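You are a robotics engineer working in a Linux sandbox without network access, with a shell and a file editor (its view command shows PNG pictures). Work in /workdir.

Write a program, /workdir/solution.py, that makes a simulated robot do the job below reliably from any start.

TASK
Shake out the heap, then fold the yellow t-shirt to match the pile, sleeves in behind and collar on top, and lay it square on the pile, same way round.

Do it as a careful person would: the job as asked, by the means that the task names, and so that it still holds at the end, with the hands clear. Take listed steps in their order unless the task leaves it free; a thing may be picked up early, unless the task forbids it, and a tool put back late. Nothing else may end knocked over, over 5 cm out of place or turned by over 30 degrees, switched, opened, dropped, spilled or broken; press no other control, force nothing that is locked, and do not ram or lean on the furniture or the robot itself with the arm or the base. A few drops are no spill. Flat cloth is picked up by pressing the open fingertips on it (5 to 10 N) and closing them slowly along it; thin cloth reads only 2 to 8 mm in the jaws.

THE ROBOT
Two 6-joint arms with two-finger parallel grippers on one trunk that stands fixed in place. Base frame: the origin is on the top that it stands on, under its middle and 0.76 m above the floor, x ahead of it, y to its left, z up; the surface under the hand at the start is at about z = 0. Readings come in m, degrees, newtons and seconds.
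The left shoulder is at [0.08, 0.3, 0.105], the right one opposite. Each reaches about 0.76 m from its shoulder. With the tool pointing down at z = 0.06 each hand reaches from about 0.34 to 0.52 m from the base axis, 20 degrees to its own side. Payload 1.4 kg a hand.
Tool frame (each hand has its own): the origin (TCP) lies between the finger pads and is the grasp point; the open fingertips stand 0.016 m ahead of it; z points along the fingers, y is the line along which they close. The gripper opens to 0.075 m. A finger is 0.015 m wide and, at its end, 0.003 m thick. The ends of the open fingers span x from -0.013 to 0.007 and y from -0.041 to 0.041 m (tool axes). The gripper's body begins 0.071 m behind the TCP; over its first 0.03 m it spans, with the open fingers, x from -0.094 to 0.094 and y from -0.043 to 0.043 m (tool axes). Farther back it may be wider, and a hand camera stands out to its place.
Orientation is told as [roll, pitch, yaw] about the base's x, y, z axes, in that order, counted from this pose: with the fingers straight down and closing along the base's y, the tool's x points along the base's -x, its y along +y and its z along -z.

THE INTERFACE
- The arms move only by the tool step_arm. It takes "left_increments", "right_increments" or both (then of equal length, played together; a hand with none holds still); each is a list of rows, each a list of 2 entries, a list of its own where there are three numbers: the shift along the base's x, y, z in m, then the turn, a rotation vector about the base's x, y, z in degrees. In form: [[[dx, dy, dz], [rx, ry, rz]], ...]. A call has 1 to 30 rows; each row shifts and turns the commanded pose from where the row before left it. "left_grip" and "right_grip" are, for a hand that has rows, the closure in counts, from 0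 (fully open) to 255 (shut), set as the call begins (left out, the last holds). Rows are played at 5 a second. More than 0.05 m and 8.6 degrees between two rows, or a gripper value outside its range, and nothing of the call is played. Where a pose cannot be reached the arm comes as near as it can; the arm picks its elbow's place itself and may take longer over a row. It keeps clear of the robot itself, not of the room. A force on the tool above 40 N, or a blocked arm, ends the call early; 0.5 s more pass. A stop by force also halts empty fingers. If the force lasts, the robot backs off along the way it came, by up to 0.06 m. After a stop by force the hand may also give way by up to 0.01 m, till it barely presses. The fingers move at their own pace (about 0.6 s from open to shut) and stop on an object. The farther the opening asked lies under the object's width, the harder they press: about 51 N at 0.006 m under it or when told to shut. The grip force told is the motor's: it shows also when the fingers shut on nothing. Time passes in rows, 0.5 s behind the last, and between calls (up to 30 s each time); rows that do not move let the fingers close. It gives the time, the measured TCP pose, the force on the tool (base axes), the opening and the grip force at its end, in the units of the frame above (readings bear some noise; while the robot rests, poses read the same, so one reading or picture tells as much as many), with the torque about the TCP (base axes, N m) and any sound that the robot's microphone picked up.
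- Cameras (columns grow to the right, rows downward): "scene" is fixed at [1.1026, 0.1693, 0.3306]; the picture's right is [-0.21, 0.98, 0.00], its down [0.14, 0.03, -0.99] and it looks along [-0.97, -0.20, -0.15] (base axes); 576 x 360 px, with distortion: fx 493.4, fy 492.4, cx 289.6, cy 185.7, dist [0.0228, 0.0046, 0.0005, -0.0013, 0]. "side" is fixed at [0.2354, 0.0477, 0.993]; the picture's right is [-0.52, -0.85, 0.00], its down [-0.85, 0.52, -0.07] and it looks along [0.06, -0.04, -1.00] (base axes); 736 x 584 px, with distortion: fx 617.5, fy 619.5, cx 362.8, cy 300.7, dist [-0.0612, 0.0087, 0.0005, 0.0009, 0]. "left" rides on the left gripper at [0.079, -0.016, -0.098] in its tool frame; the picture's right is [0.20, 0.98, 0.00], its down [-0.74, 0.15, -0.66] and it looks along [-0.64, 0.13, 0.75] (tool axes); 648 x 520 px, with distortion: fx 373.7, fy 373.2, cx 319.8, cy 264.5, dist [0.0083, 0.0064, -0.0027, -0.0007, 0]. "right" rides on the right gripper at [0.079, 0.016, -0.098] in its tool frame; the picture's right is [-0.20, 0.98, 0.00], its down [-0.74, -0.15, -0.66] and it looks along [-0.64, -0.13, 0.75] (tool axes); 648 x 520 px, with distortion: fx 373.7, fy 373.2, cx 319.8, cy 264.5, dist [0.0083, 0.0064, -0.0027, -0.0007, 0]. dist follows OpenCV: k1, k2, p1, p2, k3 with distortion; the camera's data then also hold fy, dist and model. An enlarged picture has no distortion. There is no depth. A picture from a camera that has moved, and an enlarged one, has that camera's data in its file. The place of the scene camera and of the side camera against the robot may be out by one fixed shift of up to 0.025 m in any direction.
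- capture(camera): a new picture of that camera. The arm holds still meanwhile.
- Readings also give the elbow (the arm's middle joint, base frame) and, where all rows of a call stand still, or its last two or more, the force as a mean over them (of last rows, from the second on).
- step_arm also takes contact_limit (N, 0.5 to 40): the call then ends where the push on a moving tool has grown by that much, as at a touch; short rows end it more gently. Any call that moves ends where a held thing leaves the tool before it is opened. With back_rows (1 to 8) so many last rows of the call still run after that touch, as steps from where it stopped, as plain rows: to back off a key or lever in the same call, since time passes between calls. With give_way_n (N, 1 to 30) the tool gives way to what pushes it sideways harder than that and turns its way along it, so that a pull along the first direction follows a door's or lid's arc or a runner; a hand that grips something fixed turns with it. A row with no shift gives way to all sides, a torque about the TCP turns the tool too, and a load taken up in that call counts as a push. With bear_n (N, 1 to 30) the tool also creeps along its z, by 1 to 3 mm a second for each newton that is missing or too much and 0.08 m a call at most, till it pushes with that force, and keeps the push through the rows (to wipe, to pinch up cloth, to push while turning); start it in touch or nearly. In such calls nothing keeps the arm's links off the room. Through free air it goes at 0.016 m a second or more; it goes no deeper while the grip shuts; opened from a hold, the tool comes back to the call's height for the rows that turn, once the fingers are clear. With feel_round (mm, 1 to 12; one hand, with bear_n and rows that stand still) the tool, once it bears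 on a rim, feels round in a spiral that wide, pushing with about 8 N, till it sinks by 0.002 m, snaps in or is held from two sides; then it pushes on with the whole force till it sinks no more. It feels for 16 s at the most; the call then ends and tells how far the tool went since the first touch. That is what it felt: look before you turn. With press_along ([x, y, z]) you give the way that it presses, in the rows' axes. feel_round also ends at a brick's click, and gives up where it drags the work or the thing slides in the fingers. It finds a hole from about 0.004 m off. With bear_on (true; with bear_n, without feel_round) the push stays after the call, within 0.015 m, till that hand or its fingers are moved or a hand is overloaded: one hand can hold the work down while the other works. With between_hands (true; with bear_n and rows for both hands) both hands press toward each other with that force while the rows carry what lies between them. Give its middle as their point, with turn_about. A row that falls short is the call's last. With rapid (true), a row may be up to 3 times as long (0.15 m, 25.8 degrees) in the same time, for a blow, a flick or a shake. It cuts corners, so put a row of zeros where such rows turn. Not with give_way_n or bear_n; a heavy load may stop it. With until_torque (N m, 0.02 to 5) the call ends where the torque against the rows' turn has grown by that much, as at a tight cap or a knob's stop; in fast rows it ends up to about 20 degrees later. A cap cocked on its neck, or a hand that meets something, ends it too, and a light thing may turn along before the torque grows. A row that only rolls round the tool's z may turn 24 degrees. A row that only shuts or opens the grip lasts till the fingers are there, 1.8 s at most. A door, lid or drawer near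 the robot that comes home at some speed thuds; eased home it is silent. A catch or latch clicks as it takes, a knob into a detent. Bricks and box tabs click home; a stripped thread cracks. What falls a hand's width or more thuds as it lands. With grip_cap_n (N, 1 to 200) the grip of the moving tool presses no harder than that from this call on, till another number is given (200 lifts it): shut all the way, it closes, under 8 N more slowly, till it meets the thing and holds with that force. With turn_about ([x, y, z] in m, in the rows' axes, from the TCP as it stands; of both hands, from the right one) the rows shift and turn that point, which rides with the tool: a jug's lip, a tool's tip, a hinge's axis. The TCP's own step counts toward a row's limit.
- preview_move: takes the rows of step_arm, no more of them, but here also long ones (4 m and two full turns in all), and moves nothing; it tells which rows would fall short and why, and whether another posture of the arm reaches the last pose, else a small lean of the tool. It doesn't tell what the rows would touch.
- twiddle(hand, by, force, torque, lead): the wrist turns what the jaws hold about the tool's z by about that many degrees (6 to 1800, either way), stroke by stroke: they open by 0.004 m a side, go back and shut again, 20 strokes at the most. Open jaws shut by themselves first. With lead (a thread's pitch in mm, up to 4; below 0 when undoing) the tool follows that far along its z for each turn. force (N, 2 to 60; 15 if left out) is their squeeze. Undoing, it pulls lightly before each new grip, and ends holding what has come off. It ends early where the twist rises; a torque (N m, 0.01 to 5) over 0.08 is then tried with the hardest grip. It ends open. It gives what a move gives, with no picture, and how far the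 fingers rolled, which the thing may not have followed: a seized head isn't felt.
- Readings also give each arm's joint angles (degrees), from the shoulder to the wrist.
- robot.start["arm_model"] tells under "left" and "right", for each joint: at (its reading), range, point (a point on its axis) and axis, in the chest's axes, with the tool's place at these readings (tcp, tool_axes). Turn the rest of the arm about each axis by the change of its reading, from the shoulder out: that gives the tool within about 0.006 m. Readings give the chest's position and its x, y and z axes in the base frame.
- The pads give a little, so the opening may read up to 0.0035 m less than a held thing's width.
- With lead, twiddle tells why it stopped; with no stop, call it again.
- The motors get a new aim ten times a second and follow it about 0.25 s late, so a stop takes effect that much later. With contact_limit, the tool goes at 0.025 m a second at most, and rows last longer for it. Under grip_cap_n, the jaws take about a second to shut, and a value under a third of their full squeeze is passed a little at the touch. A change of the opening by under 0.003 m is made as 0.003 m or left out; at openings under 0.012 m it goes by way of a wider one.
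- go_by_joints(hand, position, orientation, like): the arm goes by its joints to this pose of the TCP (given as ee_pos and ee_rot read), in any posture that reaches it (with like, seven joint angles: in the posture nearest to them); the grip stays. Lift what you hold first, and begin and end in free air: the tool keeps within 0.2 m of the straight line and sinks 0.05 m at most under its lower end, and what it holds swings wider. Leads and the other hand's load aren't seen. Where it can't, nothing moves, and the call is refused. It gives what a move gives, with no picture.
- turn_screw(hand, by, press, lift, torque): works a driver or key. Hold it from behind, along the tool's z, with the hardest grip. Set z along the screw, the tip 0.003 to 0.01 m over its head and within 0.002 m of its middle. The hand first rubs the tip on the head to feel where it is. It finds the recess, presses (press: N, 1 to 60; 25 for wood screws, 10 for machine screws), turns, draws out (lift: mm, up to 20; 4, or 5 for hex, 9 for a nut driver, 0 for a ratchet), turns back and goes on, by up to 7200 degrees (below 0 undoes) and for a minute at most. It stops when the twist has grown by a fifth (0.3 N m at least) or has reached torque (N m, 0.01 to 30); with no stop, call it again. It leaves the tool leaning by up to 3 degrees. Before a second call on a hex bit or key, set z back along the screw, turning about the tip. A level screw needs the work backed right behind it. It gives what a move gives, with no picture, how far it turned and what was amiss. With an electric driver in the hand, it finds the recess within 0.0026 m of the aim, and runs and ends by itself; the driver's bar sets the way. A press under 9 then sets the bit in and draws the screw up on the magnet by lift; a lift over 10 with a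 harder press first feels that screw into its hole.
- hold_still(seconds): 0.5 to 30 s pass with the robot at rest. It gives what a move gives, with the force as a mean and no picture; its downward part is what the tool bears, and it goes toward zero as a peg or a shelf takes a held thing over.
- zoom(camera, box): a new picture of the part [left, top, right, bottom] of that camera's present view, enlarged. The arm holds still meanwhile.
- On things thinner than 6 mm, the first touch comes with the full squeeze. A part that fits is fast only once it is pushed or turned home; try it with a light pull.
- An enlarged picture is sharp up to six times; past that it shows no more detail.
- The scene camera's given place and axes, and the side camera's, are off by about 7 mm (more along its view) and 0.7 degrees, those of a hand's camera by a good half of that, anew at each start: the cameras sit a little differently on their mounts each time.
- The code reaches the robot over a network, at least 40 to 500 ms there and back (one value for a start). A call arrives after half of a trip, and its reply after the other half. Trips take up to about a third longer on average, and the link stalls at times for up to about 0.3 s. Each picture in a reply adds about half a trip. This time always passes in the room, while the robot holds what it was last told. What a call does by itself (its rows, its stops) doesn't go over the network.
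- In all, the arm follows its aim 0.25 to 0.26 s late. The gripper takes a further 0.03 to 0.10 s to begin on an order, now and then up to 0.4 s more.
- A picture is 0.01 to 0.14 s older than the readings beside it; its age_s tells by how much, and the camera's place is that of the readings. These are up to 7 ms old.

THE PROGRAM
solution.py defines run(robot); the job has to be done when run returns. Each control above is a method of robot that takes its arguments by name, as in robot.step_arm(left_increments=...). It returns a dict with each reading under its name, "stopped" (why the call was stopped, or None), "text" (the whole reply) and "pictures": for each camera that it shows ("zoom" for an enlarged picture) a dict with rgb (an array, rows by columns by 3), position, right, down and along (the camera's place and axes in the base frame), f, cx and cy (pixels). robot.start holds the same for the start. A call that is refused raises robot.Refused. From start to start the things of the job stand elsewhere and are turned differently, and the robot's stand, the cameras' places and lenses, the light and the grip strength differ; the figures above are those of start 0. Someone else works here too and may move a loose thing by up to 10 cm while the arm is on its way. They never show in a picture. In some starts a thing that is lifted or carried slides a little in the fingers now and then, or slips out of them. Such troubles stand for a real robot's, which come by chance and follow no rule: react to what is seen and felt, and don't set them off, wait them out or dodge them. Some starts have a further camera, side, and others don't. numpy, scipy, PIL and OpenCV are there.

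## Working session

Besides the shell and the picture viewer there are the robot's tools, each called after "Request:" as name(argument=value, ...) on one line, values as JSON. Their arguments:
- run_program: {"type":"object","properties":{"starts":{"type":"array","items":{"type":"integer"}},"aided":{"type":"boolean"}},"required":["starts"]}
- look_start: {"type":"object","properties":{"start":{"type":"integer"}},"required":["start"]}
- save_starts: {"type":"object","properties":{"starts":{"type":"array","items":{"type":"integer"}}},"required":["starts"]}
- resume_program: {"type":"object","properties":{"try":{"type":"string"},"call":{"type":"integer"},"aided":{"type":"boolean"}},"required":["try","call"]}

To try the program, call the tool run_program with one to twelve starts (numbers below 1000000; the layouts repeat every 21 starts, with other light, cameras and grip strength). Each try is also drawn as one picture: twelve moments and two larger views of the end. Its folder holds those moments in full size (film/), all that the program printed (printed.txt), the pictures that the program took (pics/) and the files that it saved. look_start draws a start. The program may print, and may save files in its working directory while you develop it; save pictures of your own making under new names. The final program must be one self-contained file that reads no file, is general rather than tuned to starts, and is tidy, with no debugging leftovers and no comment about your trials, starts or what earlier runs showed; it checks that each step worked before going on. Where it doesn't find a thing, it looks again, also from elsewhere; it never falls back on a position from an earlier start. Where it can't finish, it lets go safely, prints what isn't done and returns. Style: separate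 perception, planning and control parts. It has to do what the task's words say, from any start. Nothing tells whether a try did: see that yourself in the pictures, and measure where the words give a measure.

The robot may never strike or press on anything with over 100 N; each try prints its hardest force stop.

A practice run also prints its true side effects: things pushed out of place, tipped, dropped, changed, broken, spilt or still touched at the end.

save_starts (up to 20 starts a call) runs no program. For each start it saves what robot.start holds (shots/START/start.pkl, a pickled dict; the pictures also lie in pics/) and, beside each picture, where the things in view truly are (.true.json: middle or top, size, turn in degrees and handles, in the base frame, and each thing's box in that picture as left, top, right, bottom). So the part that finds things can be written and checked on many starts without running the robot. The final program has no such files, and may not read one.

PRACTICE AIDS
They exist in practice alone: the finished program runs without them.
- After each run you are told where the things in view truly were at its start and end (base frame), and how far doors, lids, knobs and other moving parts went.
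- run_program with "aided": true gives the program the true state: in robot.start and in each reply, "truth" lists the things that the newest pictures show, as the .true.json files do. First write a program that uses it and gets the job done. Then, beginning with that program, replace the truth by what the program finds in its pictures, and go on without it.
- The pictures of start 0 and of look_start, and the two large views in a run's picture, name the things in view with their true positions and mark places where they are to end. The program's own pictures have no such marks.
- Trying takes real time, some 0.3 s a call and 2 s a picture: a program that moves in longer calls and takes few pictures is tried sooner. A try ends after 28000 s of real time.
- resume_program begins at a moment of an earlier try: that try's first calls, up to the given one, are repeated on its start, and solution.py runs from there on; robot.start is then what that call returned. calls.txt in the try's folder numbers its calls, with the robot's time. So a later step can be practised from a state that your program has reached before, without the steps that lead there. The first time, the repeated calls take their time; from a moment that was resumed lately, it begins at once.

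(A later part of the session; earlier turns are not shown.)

```bash
cd /workdir/dev/src; cat b_perception.py
```

```text
# ======================================================================================
# Perception
# ======================================================================================

CELL = 0.002                                # the maps' grid; rows run along x, columns along y
MAP_ORIGIN, MAP_SHAPE = vec(-0.1, -0.7), (540, 700)
CLOTH_Z, STRIP_Z, FOLDED_Z = 0.004, 0.009, 0.013     # how high the cloth's edges lie, fold by fold

# Half the shirt's outline: u from the collar's tips toward the hem, t from the middle.
TOP_EDGE = [(0.015, 0), (0.012, 0.035), (0.0, 0.054), (0.010, 0.064), (0.037, 0.137)]
SLEEVE = [(0.037, 0.137), (0.066, 0.195), (0.102, 0.252), (0.188, 0.207), (0.185, 0.168)]
BODY = [(0.185, 0.168), (0.45, 0.153), (0.45, 0)]
SHIRT_LENGTH, HEM_HALF = BODY[1]
FOLDED = TOP_EDGE[:4] + [(0.022, 0.093), (0.213, 0.083), (0.222, 0.074), (0.223, 0)]
FOLDED_LENGTH, PILE_TOP = 0.223, 0.042
FOLDED_MIDDLE = vec(FOLDED_LENGTH / 2, 0)

STRIP_HALF = 0.085, 0.083                   # at the collar and at the hem

COLLAR_SHOWS, FRONT_SHOWS, HEM_SHOWS = 2.65, 0.052, 1.4
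PILE_BERTH = 0.035

UNSEEN, OTHER, TABLE, SHIRT, PILE_BLUE, PILE_GREEN = range(6)


def mirrored(half):
    """Both halves of an outline that begins or ends on the middle line."""
    half = np.array(half, float)
    return np.vstack([half[::-1] * (1, -1), half])


SHIRT_OUTLINE = resample(mirrored(TOP_EDGE + SLEEVE[1:] + BODY[1:]), 0.006)
FOLDED_OUTLINE = resample(mirrored(FOLDED), 0.006)


def cell_of(xy):
    return (np.asarray(xy) - MAP_ORIGIN) / CELL


def place_of(cells):
    return np.asarray(cells) * CELL + MAP_ORIGIN


MAP_PLACES = place_of(np.moveaxis(np.indices(MAP_SHAPE), 0, -1)).astype(np.float32)


def sample(grid, xy):
    """A map's values at these places."""
    cells = np.moveaxis(cell_of(xy), -1, 0)
    return ndimage.map_coordinates(grid, cells, order=1, mode="nearest", output=np.float32)


def disc(radius):
    return cv2.getStructuringElement(cv2.MORPH_ELLIPSE, (2 * radius + 1,) * 2)


def grown(mask, radius):
    return cv2.dilate(mask.astype(np.uint8), disc(radius)) > 0


def opened(mask, radius):
    return cv2.morphologyEx(mask.astype(np.uint8), cv2.MORPH_OPEN, disc(radius)) > 0


def closed(mask, radius):
    return cv2.morphologyEx(mask.astype(np.uint8), cv2.MORPH_CLOSE, disc(radius)) > 0


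def depth_in(mask):
    """The distance from a mask's border in cells: positive inside, negative outside."""
    inside = cv2.distanceTransform(mask.astype(np.uint8), cv2.DIST_L2, 5)
    outside = cv2.distanceTransform((~mask).astype(np.uint8), cv2.DIST_L2, 5)
    return np.clip(np.where(mask, inside - 0.5, 0.5 - outside), -1e3, 1e3)


def border_of(mask):
    """The outer border of a mask's largest patch, as (row, column), in order."""
    contours = cv2.findContours(mask.astype(np.uint8), cv2.RETR_EXTERNAL, cv2.CHAIN_APPROX_NONE)[0]
    return max(contours, key=cv2.contourArea)[:, 0, ::-1].astype(float)


def classify(rgb):
    """What each pixel shows, by its colour against the grey of the table."""
    log = np.log(cv2.GaussianBlur(rgb, (0, 0), 0.7).astype(np.float32) + 6)
    red, yellow, light = log[..., 0] - log[..., 1], log[..., 1] - log[..., 2], log[..., 1]
    grey = (np.abs(red) < 0.15) & (yellow > -0.22) & (yellow < 0.12) & (light > math.log(95))
    if grey.mean() > 0.03:
        red, yellow = red - np.median(red[grey]), yellow - np.median(yellow[grey])
    labels = np.full(light.shape, OTHER, np.uint8)
    labels[(np.abs(red) < 0.09) & (red + yellow < 0.13) & (yellow > -0.14)] = TABLE
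    labels[(red < -0.2) & (yellow < -0.1)] = PILE_BLUE
    labels[(red < -0.17) & (yellow > 0.05)] = PILE_GREEN
    labels[(yellow > 0.58) & (red > 0.02) & (red < 0.5) & (yellow > 1.9 * red)] = SHIRT
    return labels


class View:
    """One picture, with the geometry that lays it on the table."""

    def __init__(self, name, picture, bodies=(), shift=(0, 0)):
        self.name, self.rgb = name, picture["rgb"]
        self.position = np.asarray(picture["position"], float)
        self.axes = np.array([picture[k] for k in ("right", "down", "along")], float)
        self.focal = vec(picture["f"], picture.get("fy") or picture["f"])
        self.centre = vec(picture["cx"], picture["cy"])
        dist = picture.get("dist")
        self.dist = np.zeros(5) if dist is None else np.asarray(dist, float)
        self.labels = classify(self.rgb)
        for body in bodies:
            self._hide(body)
        self.position = self.position + at(shift, 0)

    def _hide(self, body):
        """Marks what a part of the robot may cover as unseen, unless it is plainly cloth."""
        body = body[(body - self.position) @ self.axes[2] > 0.02]
        if len(body) > 2:
            cover = np.zeros(self.labels.shape, np.uint8)
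            cv2.fillConvexPoly(cover, cv2.convexHull(self.pixels(body).astype(np.int32)), 1)
            self.labels[(cover > 0) & (self.labels < SHIRT)] = UNSEEN

    def camera(self, change=None):
        """The camera's place and axes after a small turn (degrees) and shift."""
        if change is None:
            return self.position, self.axes
        turn = Rotation.from_rotvec(change[:3], degrees=True).as_matrix()
        return self.position + change[3:], self.axes @ turn.T

    def pixels(self, points, change=None):
        position, axes = self.camera(change)
        d = (points - position) @ axes.T
        depth = np.maximum(d[..., 2], 1e-3)
        x, y = np.clip(d[..., 0] / depth, -3, 3), np.clip(d[..., 1] / depth, -3, 3)
        k1, k2, p1, p2, _ = self.dist
        r2 = x * x + y * y
        scale = 1 + k1 * r2 + k2 * r2 * r2
        return np.stack([x * scale + 2 * p1 * x * y + p2 * (r2 + 2 * x * x),
                         y * scale + 2 * p2 * x * y + p1 * (r2 + 2 * y * y)], -1) * self.focal + self.centre

    def rays(self, pixels):
        matrix = np.array([[self.focal[0], 0, self.centre[0]], [0, self.focal[1], self.centre[1]], [0, 0, 1]])
        flat = cv2.undistortPoints(np.asarray(pixels, float).reshape(-1, 1, 2), matrix, self.dist)[:, 0]
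        return np.c_[flat, np.ones(len(flat))]

    def ground(self, rays, z, change=None):
        position, axes = self.camera(change)
        d = rays @ axes
        return position + d * ((z - position[2]) / np.minimum(d[:, 2], -0.05))[:, None]

    def laid(self, image, z, smooth=False):
        """An image of this picture's size, laid on the map at this height."""
        step = 10
        coarse = place_of(np.moveaxis(np.indices(np.array(MAP_SHAPE) // step), 0, -1) * step + (step - 1) / 2)
        uv = self.pixels(np.dstack([coarse, np.full(coarse.shape[:2], z)])).astype(np.float32)
        uv = cv2.resize(uv, MAP_SHAPE[::-1], interpolation=cv2.INTER_LINEAR)
        return cv2.remap(image, uv[..., 0], uv[..., 1], cv2.INTER_LINEAR if smooth else cv2.INTER_NEAREST)

    def steepness(self):
        """For each cell of the map, the sine of the angle under which the camera sees it."""
        return self.position[2] / np.hypot(norm(MAP_PLACES - self.position[:2]), self.position[2])


def patch_near(mask, place, least_area):
    """The patch of a mask that lies nearest to a place, or None."""
    count, index, stats, centres = cv2.connectedComponentsWithStats(opened(mask, 1).astype(np.uint8))
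    large = [k for k in range(1, count) if stats[k, cv2.CC_STAT_AREA] * CELL ** 2 >= least_area]
    if not large:
        return None
    return index == min(large, key=lambda k: norm(place_of(centres[k, ::-1]) - place))


def shirt_in(labels, place):
    """The shirt's silhouette on a map of labels: the yellow patch near the place, holes filled."""
    patch = patch_near(closed(labels == SHIRT, 2), place, 0.006)
    if patch is None or norm(MAP_PLACES[patch].mean(0) - place) > 0.42:
        return None
    return ndimage.binary_fill_holes(patch)


def align(views, place, z):
    """Corrects the hand cameras' poses so that all views agree on the shirt's outline."""
    marks = []
    for view in views:
        labels = view.laid(view.labels, z)
        shirt = shirt_in(labels, place)
        if shirt is None:
            continue
        known = ~grown(labels == UNSEEN, 3)
        border = border_of(shirt).astype(int)
        border = border[known[tuple(border.T)]][::4]
        if len(border) > 15:
            rays = view.rays(view.pixels(np.c_[place_of(border), np.full(len(border), z)]))
            marks.append((view, rays, depth_in(shirt) * CELL, known.astype(np.float32)))
    loose = [view for view, *_ in marks if view.name in HANDS]
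    if len(marks) < 2:
        return
    spread = vec(2.5, 2.5, 2.5, 0.006, 0.006, 0.006)

    def misfit(x, scale):
        change = {view: x[6 * k:6 * k + 6] * spread for k, view in enumerate(loose)}
        terms = [x]
        for view, rays, _, _ in marks:
            points = view.ground(rays, z, change.get(view))
            for other, _, depth, known in marks:
                if other is not view:
                    position, axes = other.camera(change.get(other))
                    seen_at = other.ground((points - position) @ axes.T, z)[:, :2]
                    gap = (sample(depth, seen_at) - CELL / 2) / scale
                    terms.append(np.arctan(gap) * sample(known, seen_at))
        return np.concatenate(terms)

    x = np.zeros(6 * len(loose))
    for scale in (0.02, 0.005):
        x = optimize.least_squares(misfit, x + 1e-3, args=(scale,), max_nfev=10,
                                   jac=lambda x, scale: slopes(misfit, x, scale)).x
    for k, view in enumerate(loose):
        view.position, view.axes = view.camera(x[6 * k:6 * k + 6] * spread)


def slopes(function, x, *args):
    here = function(x, *args)
    return np.stack([(function(x + 0.02 * e, *args) - here) / 0.02 for e in np.eye(len(x))], -1)


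class Scene:
    """The views of one moment, merged into a map of the table."""

    def __init__(self, views, place, z=CLOTH_Z):
        self.views, self.z = views, z
        self.labels, self.light = self.merged(z)
        self.shirt = shirt_in(self.labels, place)
        if self.shirt is not None:
            self.depth = depth_in(self.shirt) * CELL
            self.points = MAP_PLACES[self.shirt].astype(float)
            self.centre, self.area = self.points.mean(0), len(self.points) * CELL ** 2
            self.border = place_of(border_of(self.shirt))
            self.seen = sample(grown(self.labels == UNSEEN, 3), self.border) < 0.5

    def merged(self, z):
        """Labels and brightness at this height, each cell from the view that sees it best."""
        labels, light = np.zeros(MAP_SHAPE, np.uint8), np.zeros(MAP_SHAPE, np.float32)
        best = np.zeros(MAP_SHAPE)
        for view in self.views:
            own = view.laid(view.labels, z)
            merit = np.where(own == UNSEEN, 0, view.steepness() + (view.name == "side"))
            better = merit > best
            labels[better], best[better] = own[better], merit[better]
            light[better] = view.laid(view.rgb.mean(2).astype(np.float32), z, smooth=True)[better]
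        return labels, light

    def whole(self):
        return self.shirt is not None and self.seen.mean() > 0.985


def smooth_border(scene):
    """The silhouette's border in even steps of one cell."""
    border = ndimage.gaussian_filter1d(scene.border, 1.0, axis=0, mode="wrap")
    return resample(np.vstack([border, border[:1]]), CELL)[:-1]


Corner = namedtuple("Corner", "merit place inward edges")


def corners_of(scene, reach=0.028):
    """The silhouette's sharp corners, best first: (merit, place, inward direction, its two edges)."""
    border, n = smooth_border(scene), int(reach / CELL)
    back, ahead = np.roll(border, n, 0) - border, np.roll(border, -n, 0) - border
    cosine = (back * ahead).sum(1) / (norm(back) * norm(ahead) + 1e-9)
    crooked = np.zeros(len(border))
    for sign, chord in ((1, back), (-1, ahead)):
        for k in range(3, n - 1, 2):
            d = np.roll(border, sign * k, 0) - border
            off = np.abs(d[:, 0] * chord[:, 1] - d[:, 1] * chord[:, 0]) / (norm(chord) + 1e-9)
            crooked = np.maximum(crooked, off)
    convex = sample(scene.depth, border + (back + ahead) / 3) > 0
    seen = sample(grown(scene.labels == UNSEEN, 4), border) < 0.5
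    merit = np.minimum(cosine, 0.05) - 90 * crooked + 6 * norm(border - scene.centre)
    peaks = (cosine == ndimage.maximum_filter1d(cosine, n, mode="wrap")) & (cosine > -0.7) & convex & seen
    found = []
    for i in np.flatnonzero(peaks):
        edges = back[i] / norm(back[i]), ahead[i] / norm(ahead[i])
        found.append(Corner(merit[i], border[i], angle_of(edges[0] + edges[1]), [angle_of(e) for e in edges]))
    return sorted(found, key=lambda corner: -corner.merit)


Collar = namedtuple("Collar", "frame merit front")


def inward_along(scene, border):
    """For each place of the silhouette's border, the direction into the cloth."""
    onward = np.roll(border, -2, 0) - np.roll(border, 2, 0)
    inward = onward[:, ::-1] * (1, -1) / (norm(onward)[:, None] + 1e-9)
    return inward * np.sign(np.mean(sample(scene.depth, border + 0.006 * inward)))


def find_collar(scene, expected=None):
    """The stretch of the silhouette's border that is most like the collar: a hollow arc between
    two tips, with a seam behind it. Less will do where it is expected."""
    border, shade = smooth_border(scene), shade_of(scene.light, scene.shirt)
    inward = inward_along(scene, border)
    middle = (np.roll(border, 6, 0) + np.roll(border, -6, 0)) / 2
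    pointed = np.clip(((middle - border) * inward).sum(1) / 0.005, 0, 1)
    seams = np.array([sample(shade, border + d * inward) for d in np.arange(0.009, 0.0165, 0.0015)])
    best = (-math.inf, None)
    for length in range(44, 64, 2):
        index = (np.arange(len(border))[:, None] + np.arange(length + 1)) % len(border)
        arcs = border[index] - border[index[:, :1]]
        width = norm(arcs[:, -1])[:, None] + 1e-9
        along = arcs[:, -1] / width
        across = along[:, ::-1] * (1, -1)
        across *= np.sign((across * inward[index[:, length // 2]]).sum(1))[:, None]
        bow = 1 - (2 * np.einsum("npi,ni->np", arcs, along) / width - 1) ** 2
        offset = np.einsum("npi,ni->np", arcs, across)
        hollow = (offset * bow).sum(1) / ((bow * bow).sum(1) + 1e-9)
        rough = (offset - hollow[:, None] * bow).std(1)
        seam = np.percentile(seams[:, index[:, 7:-7]], 35, axis=2).max(0)
        merit = (np.clip(seam / 0.03, -1, 1.3) + np.minimum(hollow / 0.01, 1) - np.maximum(hollow - 0.022, 0) / 0.01
                 + 0.6 * (pointed[index[:, 0]] + pointed[index[:, -1]]) - rough / 0.003)
        if expected is not None:
            merit += np.clip(2 - norm(border[index[:, length // 2]] - expected) / 0.04, 0, 1)
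        i = merit.argmax()
        if merit[i] > best[0]:
            best = (merit[i], Frame(border[index[i, [0, -1]]].mean(0), angle_of(across[i])))
    merit, frame = best
    return Collar(frame, merit, neckline_strength(shade, frame))


# A straight stretch of the border. merit: how like the hem it is; ends: left and right, looking into the cloth.
Edge = namedtuple("Edge", "merit ends")


def find_edges(scene, collar):
    """The border's straight stretches of about the hem's length, the one most like the hem first."""
    border, shade = smooth_border(scene), shade_of(scene.light, scene.shirt)
    inward = inward_along(scene, border)
    polygon = cv2.approxPolyDP(border.astype(np.float32), 0.006, True)[:, 0]
    edges = []
    for first, last in itertools.permutations([norm(border - p).argmin() for p in polygon], 2):
        index = (first + np.arange((last - first) % len(border) + 1)) % len(border)
        ends = border[[first, last]]
        length, chord = norm(ends[1] - ends[0]), Frame(ends[0], angle_of(ends[1] - ends[0]))
        crooked = np.abs(chord.local(border[index])[:, 1]).max()
        if not 0.2 < length < 0.36 or crooked > 0.03 or len(index) * CELL > 1.2 * length:
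            continue
        sense = 1 if inward[index].sum(0) @ chord.axes[1] > 0 else -1
        into = sense * chord.axes[1]
        beyond = border[[first - 18, (last + 18) % len(border)]] - ends
        turns = np.degrees(np.arctan2(beyond @ into, (beyond @ chord.axes[0]) * (-1, 1)))
        stitch = max(np.median(sample(shade, border[index[5:-5]] + d * into)) for d in np.arange(0.009, 0.014, 0.0015))
        merit = (np.clip(turns / 80, -1, 1).sum() - abs(length - 0.29) / 0.2 - crooked / 0.04
                 + 0.5 * np.clip(stitch / 0.02, 0, 1))
        if collar.merit > COLLAR_SHOWS:
            merit += np.clip((collar.frame.local(ends.mean(0))[0] - 0.27) / 0.08, -2, 0.5)
        edges.append(Edge(merit, ends[::sense]))
    return sorted(edges, key=lambda edge: -edge.merit)


Folded = namedtuple("Folded", "frame seen misfit sure")


def find_folded(mask, hidden, light, angles=range(0, 360, 30)):
    """A folded shirt's frame, the share of its outline that is seen, the misfit there, and
    whether its neckline bears the direction out."""
    depth, known = depth_in(mask) * CELL, (~grown(hidden, 3)).astype(np.float32)

    def frame_at(x):
        return Frame(Frame(x[:2] * 0.01, x[2] * 3).world(-FOLDED_MIDDLE), x[2] * 3)

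    def gaps(x):
        outline = frame_at(x).world(FOLDED_OUTLINE)
        seen = sample(known, outline)
        return np.r_[np.arctan(sample(depth, outline) / 0.008) * seen, 0.6 * (1 - seen)]

    shade, fits = shade_of(light, mask), []
    for angle in angles:
        fit = optimize.least_squares(gaps, vec(*MAP_PLACES[mask].mean(0) * 100, angle / 3),
                                     jac=lambda x: slopes(gaps, x), max_nfev=15)
        fits.append((fit.cost, frame_at(fit.x)))
    fits = [(cost, frame, neckline_strength(shade, frame)) for cost, frame in sorted(fits, key=lambda f: f[0])[:6]]
    _, frame, neckline = min(fits, key=lambda fit: fit[0] - 500 * min(fit[2], 0.04))
    outline = frame.world(FOLDED_OUTLINE)
    seen = sample(known, outline) > 0.5
    misfit = np.abs(sample(depth, outline[seen])).mean() if seen.any() else math.inf
    return Folded(frame, seen.mean(), misfit, neckline > 0.025)


def find_pile(scene):
    """The pile's top shirt, or None."""
    labels, light = scene.merged(PILE_TOP - 0.004)
    top = patch_near(closed(labels == PILE_BLUE, 2), vec(0.35, 0), 0.012)
    if top is None:
        return None
    return find_folded(ndimage.binary_fill_holes(top), (labels == UNSEEN) | (labels == SHIRT), light)


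def shade_of(light, mask):
    """How much darker each cell of a garment is than the cloth around it."""
    inner = (~grown(~mask, 2)).astype(np.float32)
    log = np.log(light + 5)
    near, far = (cv2.GaussianBlur(log * inner, (0, 0), s) / (cv2.GaussianBlur(inner, (0, 0), s) + 1e-4)
                 for s in (0.8, 4))
    return (far - near) * inner


def neckline_strength(shade, frame):
    """How plainly the deep front neckline shows below the collar's tips at this frame."""
    a = np.radians(np.linspace(-62, 62, 30))
    depth, width, aside = (g[..., None] for g in np.meshgrid(
        np.arange(0.048, 0.076, 0.002), (0.056, 0.062, 0.068), np.arange(-0.008, 0.009, 0.004)))
    arcs = np.stack([depth * np.cos(a), width * np.sin(a) + aside], -1)
    return float(np.median(sample(shade, frame.world(arcs)), -1).max())


def border_place(scene, start, toward, length):
    """The place that far along the silhouette's border from a start."""
    border = smooth_border(scene)
    i = norm(border - start).argmin()
    sense = 1 if (border[(i + 8) % len(border)] - border[i - 8]) @ toward > 0 else -1
    return border[(i + sense * round(length / CELL)) % len(border)]


def inward_at(scene, place):
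    """The direction in which one gets deepest into the silhouette from a place."""
    ways = np.array([unit(angle) for angle in range(0, 360, 15)])
    return ways[sample(scene.depth, place + 0.015 * ways).argmax()]


def filling(outline, step=0.01):
    """Points that fill an outline evenly."""
    outline = np.asarray(outline, np.float32)
    grid = np.stack(np.meshgrid(*(np.arange(lo + step / 2, hi, step)
                                  for lo, hi in zip(outline.min(0), outline.max(0)))), -1).reshape(-1, 2)
    return grid[[cv2.pointPolygonTest(outline, tuple(map(float, p)), False) > 0 for p in grid]]


def strip_half(u):
    """Half the width that the shirt is to have once its sides are folded in."""
    return np.interp(u, (0, SHIRT_LENGTH), STRIP_HALF)


def extent(points, frame, side, stations):
    """How far points reach to one side of a frame's middle line, at stations along it."""
    u, t = frame.local(points).T
    return np.array([(side * t[np.abs(u - station) < 0.005]).max(initial=0) for station in stations])


def line_through(x, y):
    """The slope and the offset of the line that suits most of the points."""
    i, j = np.triu_indices(len(x), len(x) // 3)
    slope = np.median((y[j] - y[i]) / (x[j] - x[i]))
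    return vec(slope, np.median(y - slope * x))


Laid = namedtuple("Laid", "frame length folded wide narrow whole")


def lying_length(scene, frame):
    u, t = frame.local(scene.points).T
    return min(u[np.abs(t - lane) < 0.012].max(initial=0) for lane in (-0.05, 0, 0.05))


def find_laid(scene, collar):
    """The shirt as it lies at full length: its frame and length; the sides that are folded in; for each
    side the most by which it is wider and narrower than its fold would be; and the share of the body
    that is there. None if it lies too short for that."""
    frame = Frame(collar.frame.origin, angle_of(scene.centre - collar.frame.origin))
    for _ in range(4):
        flank = np.arange(0.22, max(lying_length(scene, frame) - 0.045, 0.3), 0.005)
        slope = np.mean([side * line_through(flank, extent(scene.points, frame, side, flank))[0] for side in (1, -1)])
        frame = Frame(frame.origin, frame.angle + math.degrees(np.clip(slope, -0.2, 0.2)))
    if lying_length(scene, frame) < 0.36:
        return None
    folded = [side for side in (1, -1) if np.median(extent(scene.points, frame, side, flank)) < 0.122]
    for _ in range(2):
        stations = np.arange(0.04, max(lying_length(scene, frame), 0.36) - 0.045, 0.01)
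        edges = {side: extent(scene.points, frame, side, stations) for side in (1, -1)}
        if folded:
            slope, aside = np.mean([side * line_through(stations, edges[side] - strip_half(stations))
                                    for side in folded], 0)
            aside += (len(folded) == 1) * np.clip(frame.local(collar.frame.origin)[1] - aside, -0.005, 0.005)
        else:
            slope, aside = np.median(((edges[1] - edges[-1]) / 2 / stations)[stations > 0.25]), 0
        frame = Frame(frame.world((0, aside)), frame.angle + math.degrees(slope))
    length = lying_length(scene, frame)
    excess = {side: extent(scene.points, frame, side, stations) - strip_half(stations) for side in edges}
    u, t = BODY_FILLING.T
    body = BODY_FILLING[(u < length) & np.all([side * t < 0.07 for side in folded] + [u > 0], 0)]
    return Laid(frame, length, folded, {side: over.max() for side, over in excess.items()},
                {side: -over.min() for side, over in excess.items()},
                np.mean(sample(scene.depth, frame.world(body)) > -0.004))


BODY_FILLING = filling(mirrored(TOP_EDGE[:4] + [(0.03, 0.1), (0.2, 0.145), (SHIRT_LENGTH, 0.135), (SHIRT_LENGTH, 0)]))
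Package = namedtuple("Package", "frame length width misfit sure")


def find_package(scene, angle):
    """The folded shirt: its frame, set about its middle as that of the pile is, its size, how far its
    outline is from that of the pile's shirts, and whether its neckline shows."""
    folded = find_folded(scene.shirt, scene.labels == UNSEEN, scene.light, [angle])
    low, high = np.percentile(folded.frame.local(scene.border), (2, 98), axis=0)
    frame = Frame(folded.frame.world((low + high) / 2 - FOLDED_MIDDLE), folded.frame.angle)
    return Package(frame, *(high - low), folded.misfit, folded.sure)


def off_square(frame, pile):
    """The most by which an edge of a folded shirt with this frame lies off that of the pile."""
    corners = np.array([(u, t) for u in (0.02, FOLDED_LENGTH) for t in (-0.085, 0.085)])
    return np.abs(pile.local(frame.world(corners)) - corners).max()


def pile_stands(scene, frame):
    """Whether what shows of the pile's top, and of the table round it, still suits this frame."""
    labels = scene.merged(PILE_TOP - 0.004)[0]
    top = np.zeros(MAP_SHAPE, np.uint8)
    cv2.fillPoly(top, [np.round(cell_of(frame.world(FOLDED_OUTLINE))[:, ::-1]).astype(np.int32)], 1)
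    depth = depth_in(top > 0) * CELL
    amiss = (labels == PILE_BLUE) & (depth < -0.012) | (labels == TABLE) & (depth > 0.008)
    return opened(amiss, 1).sum() * CELL ** 2 < 0.0005


def offset_seen(scene, view, place, sag):
    """How far a close view shows the cloth near a place from where the scene has it, and the misfit left."""
    half, search, band = 60, 25, 0.008
    labels = view.laid(view.labels, scene.z + sag)
    near = np.clip(depth_in(closed(labels == SHIRT, 2)) * CELL, -band, band)
    spread = 0.03 + 0.5 * max(sample(scene.depth, place[None])[0], 0)
    weight = (~grown(labels == UNSEEN, 4) * np.where(np.abs(near) < band, 1, 0.1)
              * np.exp(-0.5 * (norm(MAP_PLACES - place) / spread) ** 2))
    row, column = np.round(cell_of(place)).astype(int)

    def window(grid, size):
        return cv2.getRectSubPix(grid.astype(np.float32), (2 * size + 1,) * 2, (float(column), float(row)))

    weight = window(weight, half)
    cost = cv2.matchTemplate(window(np.clip(scene.depth, -band, band), half + search), window(near, half),
                             cv2.TM_SQDIFF, mask=np.sqrt(weight)) / (weight.sum() + 1e-6)
    offsets = (search - np.moveaxis(np.indices(cost.shape), 0, -1)) * CELL
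    best = np.unravel_index((cost + 4e-6 * np.log1p((norm(offsets) / 0.012) ** 2)).argmin(), cost.shape)
    return offsets[best], math.sqrt(max(cost[best], 0))


class Room:
    """What is known of the table: where its top ends and where the pile and other things stand."""

    def __init__(self):
        self.labels = np.zeros(MAP_SHAPE, np.uint8)
        self.edge = self.pile = None

    def learn(self, scene):
        fresh = scene.labels != UNSEEN
        if scene.shirt is not None:
            fresh &= ~grown(scene.shirt, 4)
        self.labels[fresh] = scene.labels[fresh]
        beyond = opened(closed((self.labels == OTHER) | (self.labels == SHIRT), 2), 10)
        self.edge = -depth_in(beyond) * CELL
        self.pile = -depth_in(opened(closed(self.labels >= PILE_BLUE, 3), 5)) * CELL

    def pile_place(self):
        return MAP_PLACES[self.pile < 0].mean(0) if (self.pile < 0).any() else None

    def free(self, places):
        """Whether the fingers can be set on the table at these places."""
        return (sample(self.edge, places) > 0.015) & (sample(self.pile, places) > PILE_BERTH)

    def cramped(self, places):
        """How badly the pile or the table's edge is in the way of fingers at these places."""
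        return ((np.maximum(PILE_BERTH + 0.015 - sample(self.pile, places), 0) / 0.01) ** 2
                + (np.clip(0.03 - sample(self.edge, places), 0, 0.1) / 0.015) ** 2)

    def hazard(self, places):
        """How bad it is for cloth to lie at these places."""
        return (np.clip((0.015 - sample(self.edge, places)) / 0.03, 0, 4)
                + 1.5 * np.clip((0.015 - sample(self.pile, places)) / 0.03, 0, 2))
```

```bash
cd /workdir/dev/src; cat d_control.py e_job.py z_hooks.py; cat ../build.py
```

```text
# ======================================================================================
# Control
# ======================================================================================

STILL = [[0, 0, 0], [0, 0, 0]]
PINCH_FORCE, PINCH_DEPTH, EMPTY = 6, 0.008, 0.0008
STROKE = (0.03, 0, -0.07)


class Unfinished(Exception):
    """The job cannot be carried on."""


class Arms:
    """Moves the two arms and keeps their latest readings."""

    def __init__(self, robot):
        self.robot, self.reading = robot, robot.start

    def pose(self, hand):
        rot = Rotation.from_euler("xyz", self.reading[hand + "_ee_rot"], degrees=True).as_matrix() @ DOWN
        return Pose(np.array(self.reading[hand + "_ee_pos"]) + rot @ TIP, rot)

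    def opening(self, hand):
        return self.reading[hand + "_grip_width"]

    def holding(self, hands):
        return all(self.opening(hand) > EMPTY for hand in hands)

    def step(self, rows, opening=None, **options):
        """Plays rows for one hand or both; False if something stopped them."""
        if opening is not None:
            options.update({hand + "_grip": round(255 * (1 - opening / 0.075)) for hand in rows})
        for first in range(0, len(next(iter(rows.values()))), 30):
            self.reading = self.robot.step_arm(**{hand + "_increments": rows[hand][first:first + 30]
                                                  for hand in rows}, **options)
            if self.reading["stopped"]:
                return False
        return True

    def play(self, paths, opening=None, rapid=False, pause=0):
        """Goes through poses, one row for each unless the step to it is too long for that."""
        longest, widest = (0.11, 22) if rapid else (0.049, 8.4)
        rows = {hand: [STILL] * pause for hand in paths}
        here = {hand: self.pose(hand) for hand in paths}
        for poses in zip(*paths.values()):
            steps = {}
            for hand, pose in zip(paths, poses):
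                steps[hand] = (pose.tip - pose.rot @ TIP - here[hand].tip + here[hand].rot @ TIP,
                               Rotation.from_matrix(pose.rot @ here[hand].rot.T).as_rotvec(degrees=True))
                here[hand] = pose
            count = max(1, *(math.ceil(max(norm(d) / longest, norm(w) / widest)) for d, w in steps.values()))
            for hand, (d, w) in steps.items():
                rows[hand] += [[(d / count).tolist(), (w / count).tolist()]] * count
        return self.step(rows, opening, **({"rapid": True} if rapid else {}))

    def travel(self, goals, opening=None):
        """Goes briskly through free air to each hand's poses in turn, with the joints turning evenly."""
        paths = {hand: [] for hand in goals}
        here = {hand: self.pose(hand) for hand in goals}
        for poses in zip(*goals.values()):
            ends = {hand: (joints_for(hand, *here[hand])[0], joints_for(hand, *pose)[0])
                    for hand, pose in zip(goals, poses)}
            count = max(math.ceil(max(np.abs(b - a).max() / 15, norm(pose.tip - here[hand].tip) / 0.07))
                        for (hand, (a, b)), pose in zip(ends.items(), poses))
            for (hand, (a, b)), pose in zip(ends.items(), poses):
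                lowest = min(here[hand].tip[2], pose.tip[2], 0.13)
                for q in np.linspace(a, b, count + 1)[1:-1]:
                    tip, rot = links(hand, q)[-1]
                    paths[hand].append(leant(hand, at(tip, max(tip[2], lowest)), rot))
                paths[hand].append(pose)
                here[hand] = pose
        return self.play(paths, opening, rapid=True)

    def park(self):
        """Raises both hands, shut, to where their cameras look down on the table."""
        goals = {hand: [links(hand, LOOK_JOINTS[hand])[-1]] for hand in HANDS}
        for _ in range(2):
            away = {hand: poses for hand, poses in goals.items()
                    if norm(self.pose(hand).tip - poses[0].tip) > 0.03 or self.opening(hand) > 0.005}
            if away:
                self.travel(away, 0.0)

    def arrived(self, poses, within):
        return all(norm(self.pose(hand).tip - pose.tip) < within for hand, pose in poses.items())

    def hover(self, paths, opening):
        """Brings the open fingers over the paths' grips; False if they do not get there."""
        goals = {hand: [leant(hand, *pose_of(w)) for w in path[:GRIP]] for hand, path in paths.items()}
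        over = {hand: poses[-1] for hand, poses in goals.items()}
        for hand in set(HANDS) - set(paths):
            goals[hand] = [standing_by(hand, paths[OTHER_HAND[hand]])] * GRIP
        self.travel(goals, opening)
        if not self.arrived(over, 0.03):
            self.play({hand: [pose] for hand, pose in over.items()})
        return self.arrived(over, 0.03)

    def pinch(self, grips):
        """Presses the fingertips on the cloth and closes them along it; False if a hand is empty then."""
        near = {hand: pose_of(raised(grip, 0.014)) for hand, grip in grips.items()}
        for _ in range(2):
            self.play({hand: [pose] for hand, pose in near.items()})
            if all(norm((self.pose(hand).tip - pose.tip)[:2]) < 0.005 for hand, pose in near.items()):
                break
        self.step({hand: [STILL] * 4 for hand in grips}, bear_n=PINCH_FORCE, press_along=[0, 0, -1])
        self.step({hand: [[[0, 0, -PINCH_DEPTH], [0, 0, 0]]] + [STILL] * 3 for hand in grips}, 0.0)
        return self.holding(grips)

    def carry(self, paths):
        """Carries the cloth through waypoints for as long as either hand has it; False if a hand
        loses it or does not arrive."""
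        paths = {hand: [leant(hand, *pose_of(w)) for w in path] for hand, path in paths.items()}
        for _ in range(3):
            self.play(paths)
            if self.arrived({hand: path[-1] for hand, path in paths.items()}, 0.02):
                return self.holding(paths)
            if not any(self.holding([hand]) for hand in paths):
                break
            gaps = sum(norm([pose.tip for pose in path] - self.pose(hand).tip) for hand, path in paths.items())
            paths = {hand: path[gaps.argmin():] for hand, path in paths.items()}
        return False

    def shake(self, hands):
        stroke = vec(*STROKE)
        rows = [[stroke.tolist(), [0, 0, 0]], STILL, [(-stroke).tolist(), [0, 0, 0]], STILL] * 2
        return self.step({hand: rows for hand in hands}, rapid=True) and self.holding(hands)

    def release(self, ways, bite, spread=0):
        """Opens the fingers a little and draws them out of the cloth. Each hand's waypoints tell the
        way, as from the first of them."""
        middle, paths = np.mean([out[0, :2] for out in ways.values()], 0), {}
        for hand, out in ways.items():
            start = self.pose(hand).tip + at(spread * unit(angle_of(out[0, :2] - middle)), 0)
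            paths[hand] = [Pose(start, self.pose(hand).rot)] * 3 + [
                leant(hand, start + w[:3] - out[0, :3], attitude(*w[3:])) for w in out[1:]]
        self.play(paths, max(0.026, 0.7 * bite))
        for _ in range(2):
            if not self.arrived({hand: path[-1] for hand, path in paths.items()}, 0.04):
                self.play({hand: path[3:] for hand, path in paths.items()})


class Eyes:
    """Takes the pictures and keeps what they have taught about the room and the fixed camera."""

    def __init__(self, robot, arms):
        self.robot, self.arms = robot, arms
        self.fixed = ["side"] if "side" in robot.start["pictures"] else []
        self.shift = np.zeros(2)
        self.shirt_place = vec(0.3, 0)
        self.room = Room()

    def view(self, camera):
        picture = self.robot.capture(camera=camera)["pictures"][camera]
        bodies = []
        for hand in HANDS:
            bodies += finger_bodies(self.arms.pose(hand), self.arms.opening(hand))
            if hand != camera:
                bodies += arm_bodies(hand, self.arms.pose(hand))
        return View(camera, picture, bodies, self.shift if camera == "side" else (0, 0))

    def look(self, z=CLOTH_Z, survey=False):
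        """The table as it is now, with the hands out of the way, for cloth at this height."""
        self.arms.park()
        views = [self.view(camera) for camera in self.fixed]
        scene = Scene(views, self.shirt_place, z)
        if survey or not scene.whole():
            views = views + [self.view(hand) for hand in HANDS]
            if not survey:
                align(views, self.shirt_place, z)
            wider = Scene(views, self.shirt_place, z)
            if z < PILE_TOP:
                self.room.learn(wider)
            scene = scene if scene.whole() else wider
        if scene.shirt is None:
            raise Unfinished("the yellow t-shirt is not to be seen")
        if z < PILE_TOP:
            self.room.learn(scene)
        self.shirt_place = scene.centre
        return scene

    def find_pile(self, scene):
        """The frame of the pile's top shirt, from a hand's camera over it if the scene does not show it well."""
        pile = find_pile(scene) if len(scene.views) == len(self.fixed) else None
        for attempt in range(3):
            if pile is not None and pile.sure and pile.seen > 0.7 and pile.misfit < 0.005:
                return pile.frame
            target = self.room.pile_place() if pile is None else pile.frame.world(FOLDED_MIDDLE)
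            if target is None:
                target = Frame((0.1, 0), (40, -40, 0)[attempt]).world((0.45, 0))
            poses = {hand: viewpoint(hand, at(target, PILE_TOP)) for hand in HANDS}
            hand = min(HANDS, key=lambda hand: poses[hand][1])
            self.arms.park()
            self.arms.travel({hand: [poses[hand][0]]}, 0.075)
            views = [self.view(hand)]
            self.arms.step({hand: [STILL] * 3}, 0.0)
            pile = find_pile(Scene(views + [self.view(hand)], self.shirt_place))
        raise Unfinished("the pile is not to be seen")

    def offsets(self, scene, places):
        """Where each hovering hand's camera finds the cloth, from where the scene has it. A hand is left
        out if the cloth there does not look as it did."""
        offsets = {}
        for hand, place in places.items():
            sag = np.interp(norm(place - BASE[hand]), (0.4, 0.6), (0.002, 0.009))
            offset, misfit = offset_seen(scene, self.view(hand), place, sag)
            if misfit < 0.007 and norm(offset) < 0.048:
                offsets[hand] = offset
        if len(offsets) == len(places) and scene.views[0].name == "side":
            self.shift = self.shift + 0.4 * np.clip(np.mean(list(offsets.values()), 0), -0.02, 0.02)
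        return offsets


# ======================================================================================
# The job
# ======================================================================================

SPREAD_TRIES, FOLD_TRIES, LAY_TRIES = 10, 1, 3


def facing(places, turned_over):
    """Two places of an edge, left and right as one looks into the cloth, in the order for the left hand
    and the right one: so that the shirt is turned over or not, or as they are nearest if that is None."""
    if turned_over is None:
        turned_over = places[0][1] < places[1][1]
    return places[::-1] if turned_over else places


class Job:
    def __init__(self, robot):
        self.arms = Arms(robot)
        self.eyes = Eyes(robot, self.arms)
        self.room = self.eyes.room
        self.scene = None
        self.looked_again = False

    def perform(self, move):
        """Carries out a move and looks at what came of it; False if the cloth was not taken."""
        taken = self.handle(move)
        if taken:
            ends = np.mean([path[RELEASE, :2] for path in move.paths.values()], 0)
            self.eyes.shirt_place = (self.eyes.shirt_place + ends) / 2
        self.scene = self.eyes.look(move.z if taken else self.scene.z)
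        return taken

    def handle(self, move):
        arms, hands = self.arms, list(move.paths)
        if not arms.hover(move.paths, move.opening):
            return False
        seen = self.eyes.offsets(self.scene, {hand: path[GRIP, :2] for hand, path in move.paths.items()})
        self.looked_again = len(seen) < len(hands) and not self.looked_again
        if self.looked_again:
            return False
        offsets = {hand: seen.get(hand, np.zeros(2)) for hand in hands}
        grips = {hand: path[GRIP] + way(offsets[hand], 0, 0) for hand, path in move.paths.items()}
        if not arms.pinch(grips):
            missed = {hand: grips[hand] + way(0.008 * inward_at(self.scene, move.paths[hand][GRIP, :2]), 0, 0)
                      for hand in hands if not arms.holding([hand])}
            arms.play({hand: [pose_of(raised(grip, 0.03))] for hand, grip in missed.items()}, move.opening, pause=2)
            arms.pinch(missed)
        if not arms.holding(hands):
            arms.release({hand: path[GRIP::-1] for hand, path in move.paths.items()}, move.opening)
            return False
        paths = {}
        for hand, path in move.paths.items():
            sag = np.clip(arms.pose(hand).tip[2] - grips[hand][2] - 0.006, -0.005, 0.01)
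            paths[hand] = path[GRIP + 1:RELEASE + 1] + move.rides * way(offsets[hand], sag, 0)
        if move.aloft != GO_ON:
            heights = paths[hands[0]][:, 2]
            top = np.flatnonzero(heights > heights.max() - 0.001)[-1] + 1
            if arms.carry({hand: path[:top] for hand, path in paths.items()}) and move.aloft == SHAKE:
                arms.shake(hands)
            paths = {hand: path[top:] for hand, path in paths.items()}
        arms.carry(paths)
        arms.release({hand: path[RELEASE:] for hand, path in move.paths.items()}, move.opening, move.spread)
        return True

    def spreading_moves(self, collar, history):
        """The moves that may get the shirt flatter, most promising first, each with its name."""
        scene, room = self.scene, self.room
        collar_shows = collar.merit > COLLAR_SHOWS
        back_up = collar.front < FRONT_SHOWS if collar_shows else None
        edges = find_edges(scene, collar) if history and scene.area > 0.075 else []
        if history[-1:] == ["draw"]:
            yield "ends", plan_shake(scene, room, end_edges(scene, room))
        if edges and edges[0].merit > HEM_SHOWS and history[-3:] != ["hem"] * 3:
            yield "hem", plan_shake(scene, room, facing(edges[0].ends, back_up), by_hem=True)
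            if back_up:
                for flank in flank_edges(scene, collar):
                    yield "flank", plan_shake(scene, room, facing(flank, None), by_hem=True)
        if history and collar_shows and "shoulders" not in history[-2:]:
            yield "shoulders", plan_shake(scene, room, facing(shoulder_edges(scene, collar), None))
        if "edge" not in history[-2:]:
            for edge in edges[:2]:
                yield "edge", plan_shake(scene, room, facing(edge.ends, None), by_hem=True)
        yield "draw", plan_draw(scene, room, vec(-4, 5 if history[-1] == "draw" else -5) if history else vec(0, 0))

    def shake_out(self):
        """Gets the shirt flat on the table, front up."""
        history = []
        for _ in range(SPREAD_TRIES):
            collar = find_collar(self.scene)
            if history and collar.merit > COLLAR_SHOWS and collar.front > FRONT_SHOWS:
                laid = find_laid(self.scene, collar)
                if laid and laid.whole > 0.94 and laid.length > 0.375:
                    return laid
            name, move = next(((name, move) for name, move in self.spreading_moves(collar, history) if move), (None, None))
            if move is None:
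                break
            if self.perform(move):
                history.append(name)
        raise Unfinished("the t-shirt would not lie flat")

    def tuck_sides(self, laid):
        """Folds both sides behind the body. Gives the strip as it then lies, or None if that goes wrong."""
        for _ in range(5):
            sides = [side for side in (1, -1) if laid.wide[side] > 0.025]
            if not sides:
                return laid
            plan = plan_tuck(self.scene, self.room, laid, sides)
            if plan is None:
                return None
            self.perform(plan[0])
            collar = find_collar(self.scene, plan[1])
            laid = find_laid(self.scene, collar) if collar.merit > COLLAR_SHOWS else None
            if laid is None:
                return None
        return None

    def halve(self, laid):
        """Folds the strip in half. Gives the direction in which it then lies, or None if that goes wrong."""
        for _ in range(3):
            move = plan_halve(self.scene, self.room, laid)
            if move is None:
                return None
            if self.perform(move):
                return laid.frame.angle
            laid = find_laid(self.scene, find_collar(self.scene, laid.frame.origin))
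            if laid is None:
                return None
        return None

    def stack(self, angle):
        """Gets the folded shirt, which lies in about this direction, square on the pile."""
        pile = None
        for tries_left in range(LAY_TRIES, -1, -1):
            on_pile = self.scene.z > PILE_TOP
            if not on_pile:
                pile = self.eyes.find_pile(self.scene)
            package = find_package(self.scene, angle)
            if package.misfit > 0.012:
                return False
            if on_pile and off_square(package.frame, pile) < 0.015:
                return True
            if not tries_left:
                return False
            goals = [(pile, PILE_TOP)] + [(halfway(self.room, pile), 0)] * (not on_pile)
            for goal, floor in goals:
                move = plan_carry(self.scene, self.room, package, goal, floor)
                if move:
                    break
            else:
                return False
            shift = self.eyes.shift
            angle = goal.angle if self.perform(move) else package.frame.angle
            pile = Frame(pile.origin + self.eyes.shift - shift, pile.angle)

    def do(self):
        self.scene = self.eyes.look(survey=True)
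        for _ in range(FOLD_TRIES):
            strip = self.tuck_sides(self.shake_out())
            angle = strip and self.halve(strip)
            if angle is not None and self.stack(angle):
                return
        raise Unfinished("the t-shirt does not lie neatly on the pile")


def run(robot):
    job = Job(robot)
    try:
        job.do()
    except Unfinished as reason:
        print("Not done:", reason)


# ---- development hooks (not part of the final program)
import builtins, time as _time, os as _os, pickle as _pickle, traceback as _tb
def print(*a,**k):
    with open('log.txt','a') as f: builtins.print(*a,file=f)
def _r(x,n=3):
    if isinstance(x,Frame): return (_r(x.origin),round(wrap(x.angle),1))
    if isinstance(x,np.ndarray): return np.round(x,n).tolist()
    if isinstance(x,dict): return {k:_r(v,n) for k,v in x.items()}
    if isinstance(x,(tuple,list)): return [_r(v,n) for v in x]
    if isinstance(x,(float,np.floating)): return round(float(x),4)
    return x
class _Spy:
    def __init__(s,robot): s.r=robot; s.start=robot.start; s.Refused=robot.Refused; s.n=0; s.t0=_time.time(); s.truth={}; s.t=0
    def __getattr__(s,k): return getattr(s.r,k)
    def capture(s,camera):
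        r=s.r.capture(camera=camera); s.n+=1
        for t in r.get('truth') or []: s.truth[t['name']]=t
        print('[%d] pic %s'%(s.n,camera)); return r
    def step_arm(s,**k):
        l=s.r.step_arm(**k); s.n+=1; s.t=l['time_s']
        names=[f.name for f in _tb.extract_stack()]; tag=[n for n in names if n in('park','hover','pinch','carry','shake','release','peer','stroke','push')]
        o='[%d] %-7s t=%.1f w=%.0f'%(s.n,tag[-1] if tag else '',l['time_s'],_time.time()-s.t0)
        for h in HANDS:
            if h+'_increments' in k:
                R=Rotation.from_euler('xyz',l[h+'_ee_rot'],degrees=True).as_matrix()@DOWN
                o+=' |%s%d %s %s F%s g%s'%(h[0],len(k[h+'_increments']),_r(np.array(l[h+'_ee_pos'])+R@TIP),[round(v) for v in l[h+'_ee_rot']],[round(v) for v in l[h+'_wrist_force']],l[h+'_grip_width'])
        extra=[x for x in l['text'].split('\n') if x and not x.startswith(('time_s','left_','right_','chest','left joints','right joints','stops so far'))]
        print(o.replace(', ',','),('## '+str(extra)[:400]) if extra else '',('STOPPED '+str(l['stopped'])) if l['stopped'] else ''); return l
def _watch(name,show):
    f=globals()[name]
    def g(*a,**k):
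        r=f(*a,**k); print('   ',name,str(show(r,a)).replace(', ',',')); return r
    globals()[name]=g
def _mv(name):
    f=globals()[name]
    def g(*a,**k):
        t=_time.process_time(); r=f(*a,**k); m=r if r is None or isinstance(r,Move) else r[0]
        print(('    MOVE' if m else '    none'),name[5:]+('-hem' if k.get('by_hem') else ''),'  cpu %.1f'%(_time.process_time()-t),m and str({h[0]:_r(p[[GRIP,RELEASE]],2) for h,p in m.paths.items()}).replace(', ',','))
        return r
    globals()[name]=g
for _n in list(globals()):
    if _n.startswith("plan_") and _n!='plan_pair': _mv(_n)
    elif _n.startswith('find_') and _n not in('find_folded','find_edges') or _n in('offset_seen','roomiest','pile_stands','off_square'): _watch(_n,lambda r,a:_r(r))
_watch('find_edges',lambda r,a:_r(r[:2]))
_watch('suited',lambda r,a:(list(r[0]),_r(r[1])))
_look=Eyes.look
def _look2(self,*a,**k):
    sc=_look(self,*a,**k); spy=self.robot; y=spy.truth.get('yellow t-shirt')
    print('    LOOK %d views %d area %.4f centre %s shift %s'%(spy.n,len(sc.views),sc.area,_r(sc.centre),_r(self.shift)), y and 'TRUTH c %s top %s open %s neck %s own %s'%(y['centre'],y['top_z'],y['lies_open'],y['neck'],y['own_corners']))
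    im=np.zeros(MAP_SHAPE+(3,),np.uint8); best=np.zeros(MAP_SHAPE)
    for v in sc.views:
        m=np.where(v.laid(v.labels,sc.z)==UNSEEN,0,v.steepness()+(v.name=='side')); b=m>best
        im[b]=v.laid(v.rgb,sc.z,True)[b]; best[b]=m[b]
    cv2.imwrite('map_%03d.png'%spy.n,im[...,::-1]); np.savez_compressed('lab_%03d.npz'%spy.n,labels=sc.labels,z=sc.z,room=self.room.labels)
    if spy.t>MAX_T: raise Unfinished('dev time limit')
    return sc
Eyes.look=_look2
_rel=Arms.release
def _rel2(self,hands,*a):
    spy=self.robot
    if PRE_SIDE and 'side' in spy.start['pictures']:
        v=View('side',spy.capture('side')['pictures']['side']); cv2.imwrite('pre_%03d.png'%spy.n,v.laid(v.rgb,CLOTH_Z,True)[...,::-1])
    if PRE_SCENE: spy.capture('scene')
    return _rel(self,hands,*a)
Arms.release=_rel2
_shk=Arms.shake
def _shk2(self,hands):
    r=_shk(self,hands)
    if PRE_SCENE: self.robot.capture('scene')
    return r
Arms.shake=_shk2
_cry=Arms.carry
def _cry2(self,paths):
    r=_cry(self,paths)
    if PRE_SCENE and 0.13<next(iter(paths.values()))[-1][2]<0.3:
        self.robot.capture('scene'); y=self.robot.truth.get('yellow t-shirt'); print('    ALOFT',y and (y['own_corners'],y['neck']))
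    return r
Arms.carry=_cry2
PRE_SCENE=True; PRE_SIDE=False
MAX_T=205
_run=run
def run(robot):
    robot.start.setdefault('pictures',{})
    key='scene' in robot.start['pictures'] and str(robot.start['left_ee_pos'])+str(robot.start['right_ee_pos'])+str(np.round(robot.start['pictures']['scene']['position'],4).tolist())
    v=VARIANTS.get(key,{}); globals().update(v); print('variant',v,_os.getcwd())
    spy=_Spy(robot)
    try: _run(spy)
    except Exception: print(_tb.format_exc())
    for cam in ('scene',): spy.capture(cam)
    print('END',_r({k:{a:b for a,b in t.items() if a!='box'} for k,t in spy.truth.items() if 'shirt' in k}))
"""build.py [variants.py] [exps/x.py]: dev build with hooks; build.py final: clean build"""
import sys,glob,numpy as np
from common import load
src=''.join(open(f).read() for f in sorted(glob.glob('/workdir/dev/src/[a-e]_*.py')))
if sys.argv[1:]!=['final']:
    V={}; extra=''
    for a in sys.argv[1:]:
        if a.startswith('exps/'): extra+=open(a).read(); continue
        g={}; exec(open(a).read(),g)
        for s,v in g['V'].items():
            st=load(s); V[str(st['left_ee_pos'])+str(st['right_ee_pos'])+str(np.round(st['pictures']['scene']['position'],4).tolist())]=v
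        assert len(V)==len(g['V'])
    src+=open('/workdir/dev/src/z_hooks.py').read()+'VARIANTS=%r\n'%V+extra
open('/workdir/solution.py','w').write(src)
```

Request:
resume_program(try="026_start47", call=69, aided=true)

```text
start 47: the program ran to its end; ended at 149 s after 18 calls; force stops 0; side effects: none; picture: runs/035_start47/film.png
truly, at the start (base frame, m): yellow t-shirt middle [0.229, 0.043, 0.033], its own corners (two of the hem, then the upper outer ends) [[0.153, 0.037, 0.002], [0.206, 0.045, 0.001], [0.267, -0.055, 0.001], [0.172, 0.115, 0.001]], the middle of its top edge [0.304, 0.012, 0.003], 18% lying open; folded blue t-shirt middle [0.299, 0.301, 0.031], turned -70.0 degrees; folded green t-shirt middle [0.301, 0.296, 0.01], turned -73.0 degrees; water carafe middle [0.66, 0.378, 0.105], turned 180.0 degrees; glass middle [0.657, 0.221, 0.045], turned -178.0 degrees; orange middle [0.57, 0.563, 0.038], turned -177.0 degrees; fruit bowl middle [0.605, 0.553, 0.036], turned -180.0 degrees; apple middle [0.642, 0.554, 0.037], turned -179.0 degrees
truly, at the end (base frame, m): yellow t-shirt middle [0.37, -0.029, 0.017], its own corners (two of the hem, then the upper outer ends) [[0.458, -0.044, 0.002], [0.271, -0.084, 0.002], [0.365, -0.069, 0.006], [0.436, -0.081, 0.001]], the middle of its top edge [0.38, -0.151, 0.002], 34% lying open; folded blue t-shirt middle [0.299, 0.301, 0.031], turned -70.0 degrees; folded green t-shirt middle [0.301, 0.296, 0.01], turned -73.0 degrees; water carafe middle [0.66, 0.378, 0.105], turned 180.0 degrees
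```

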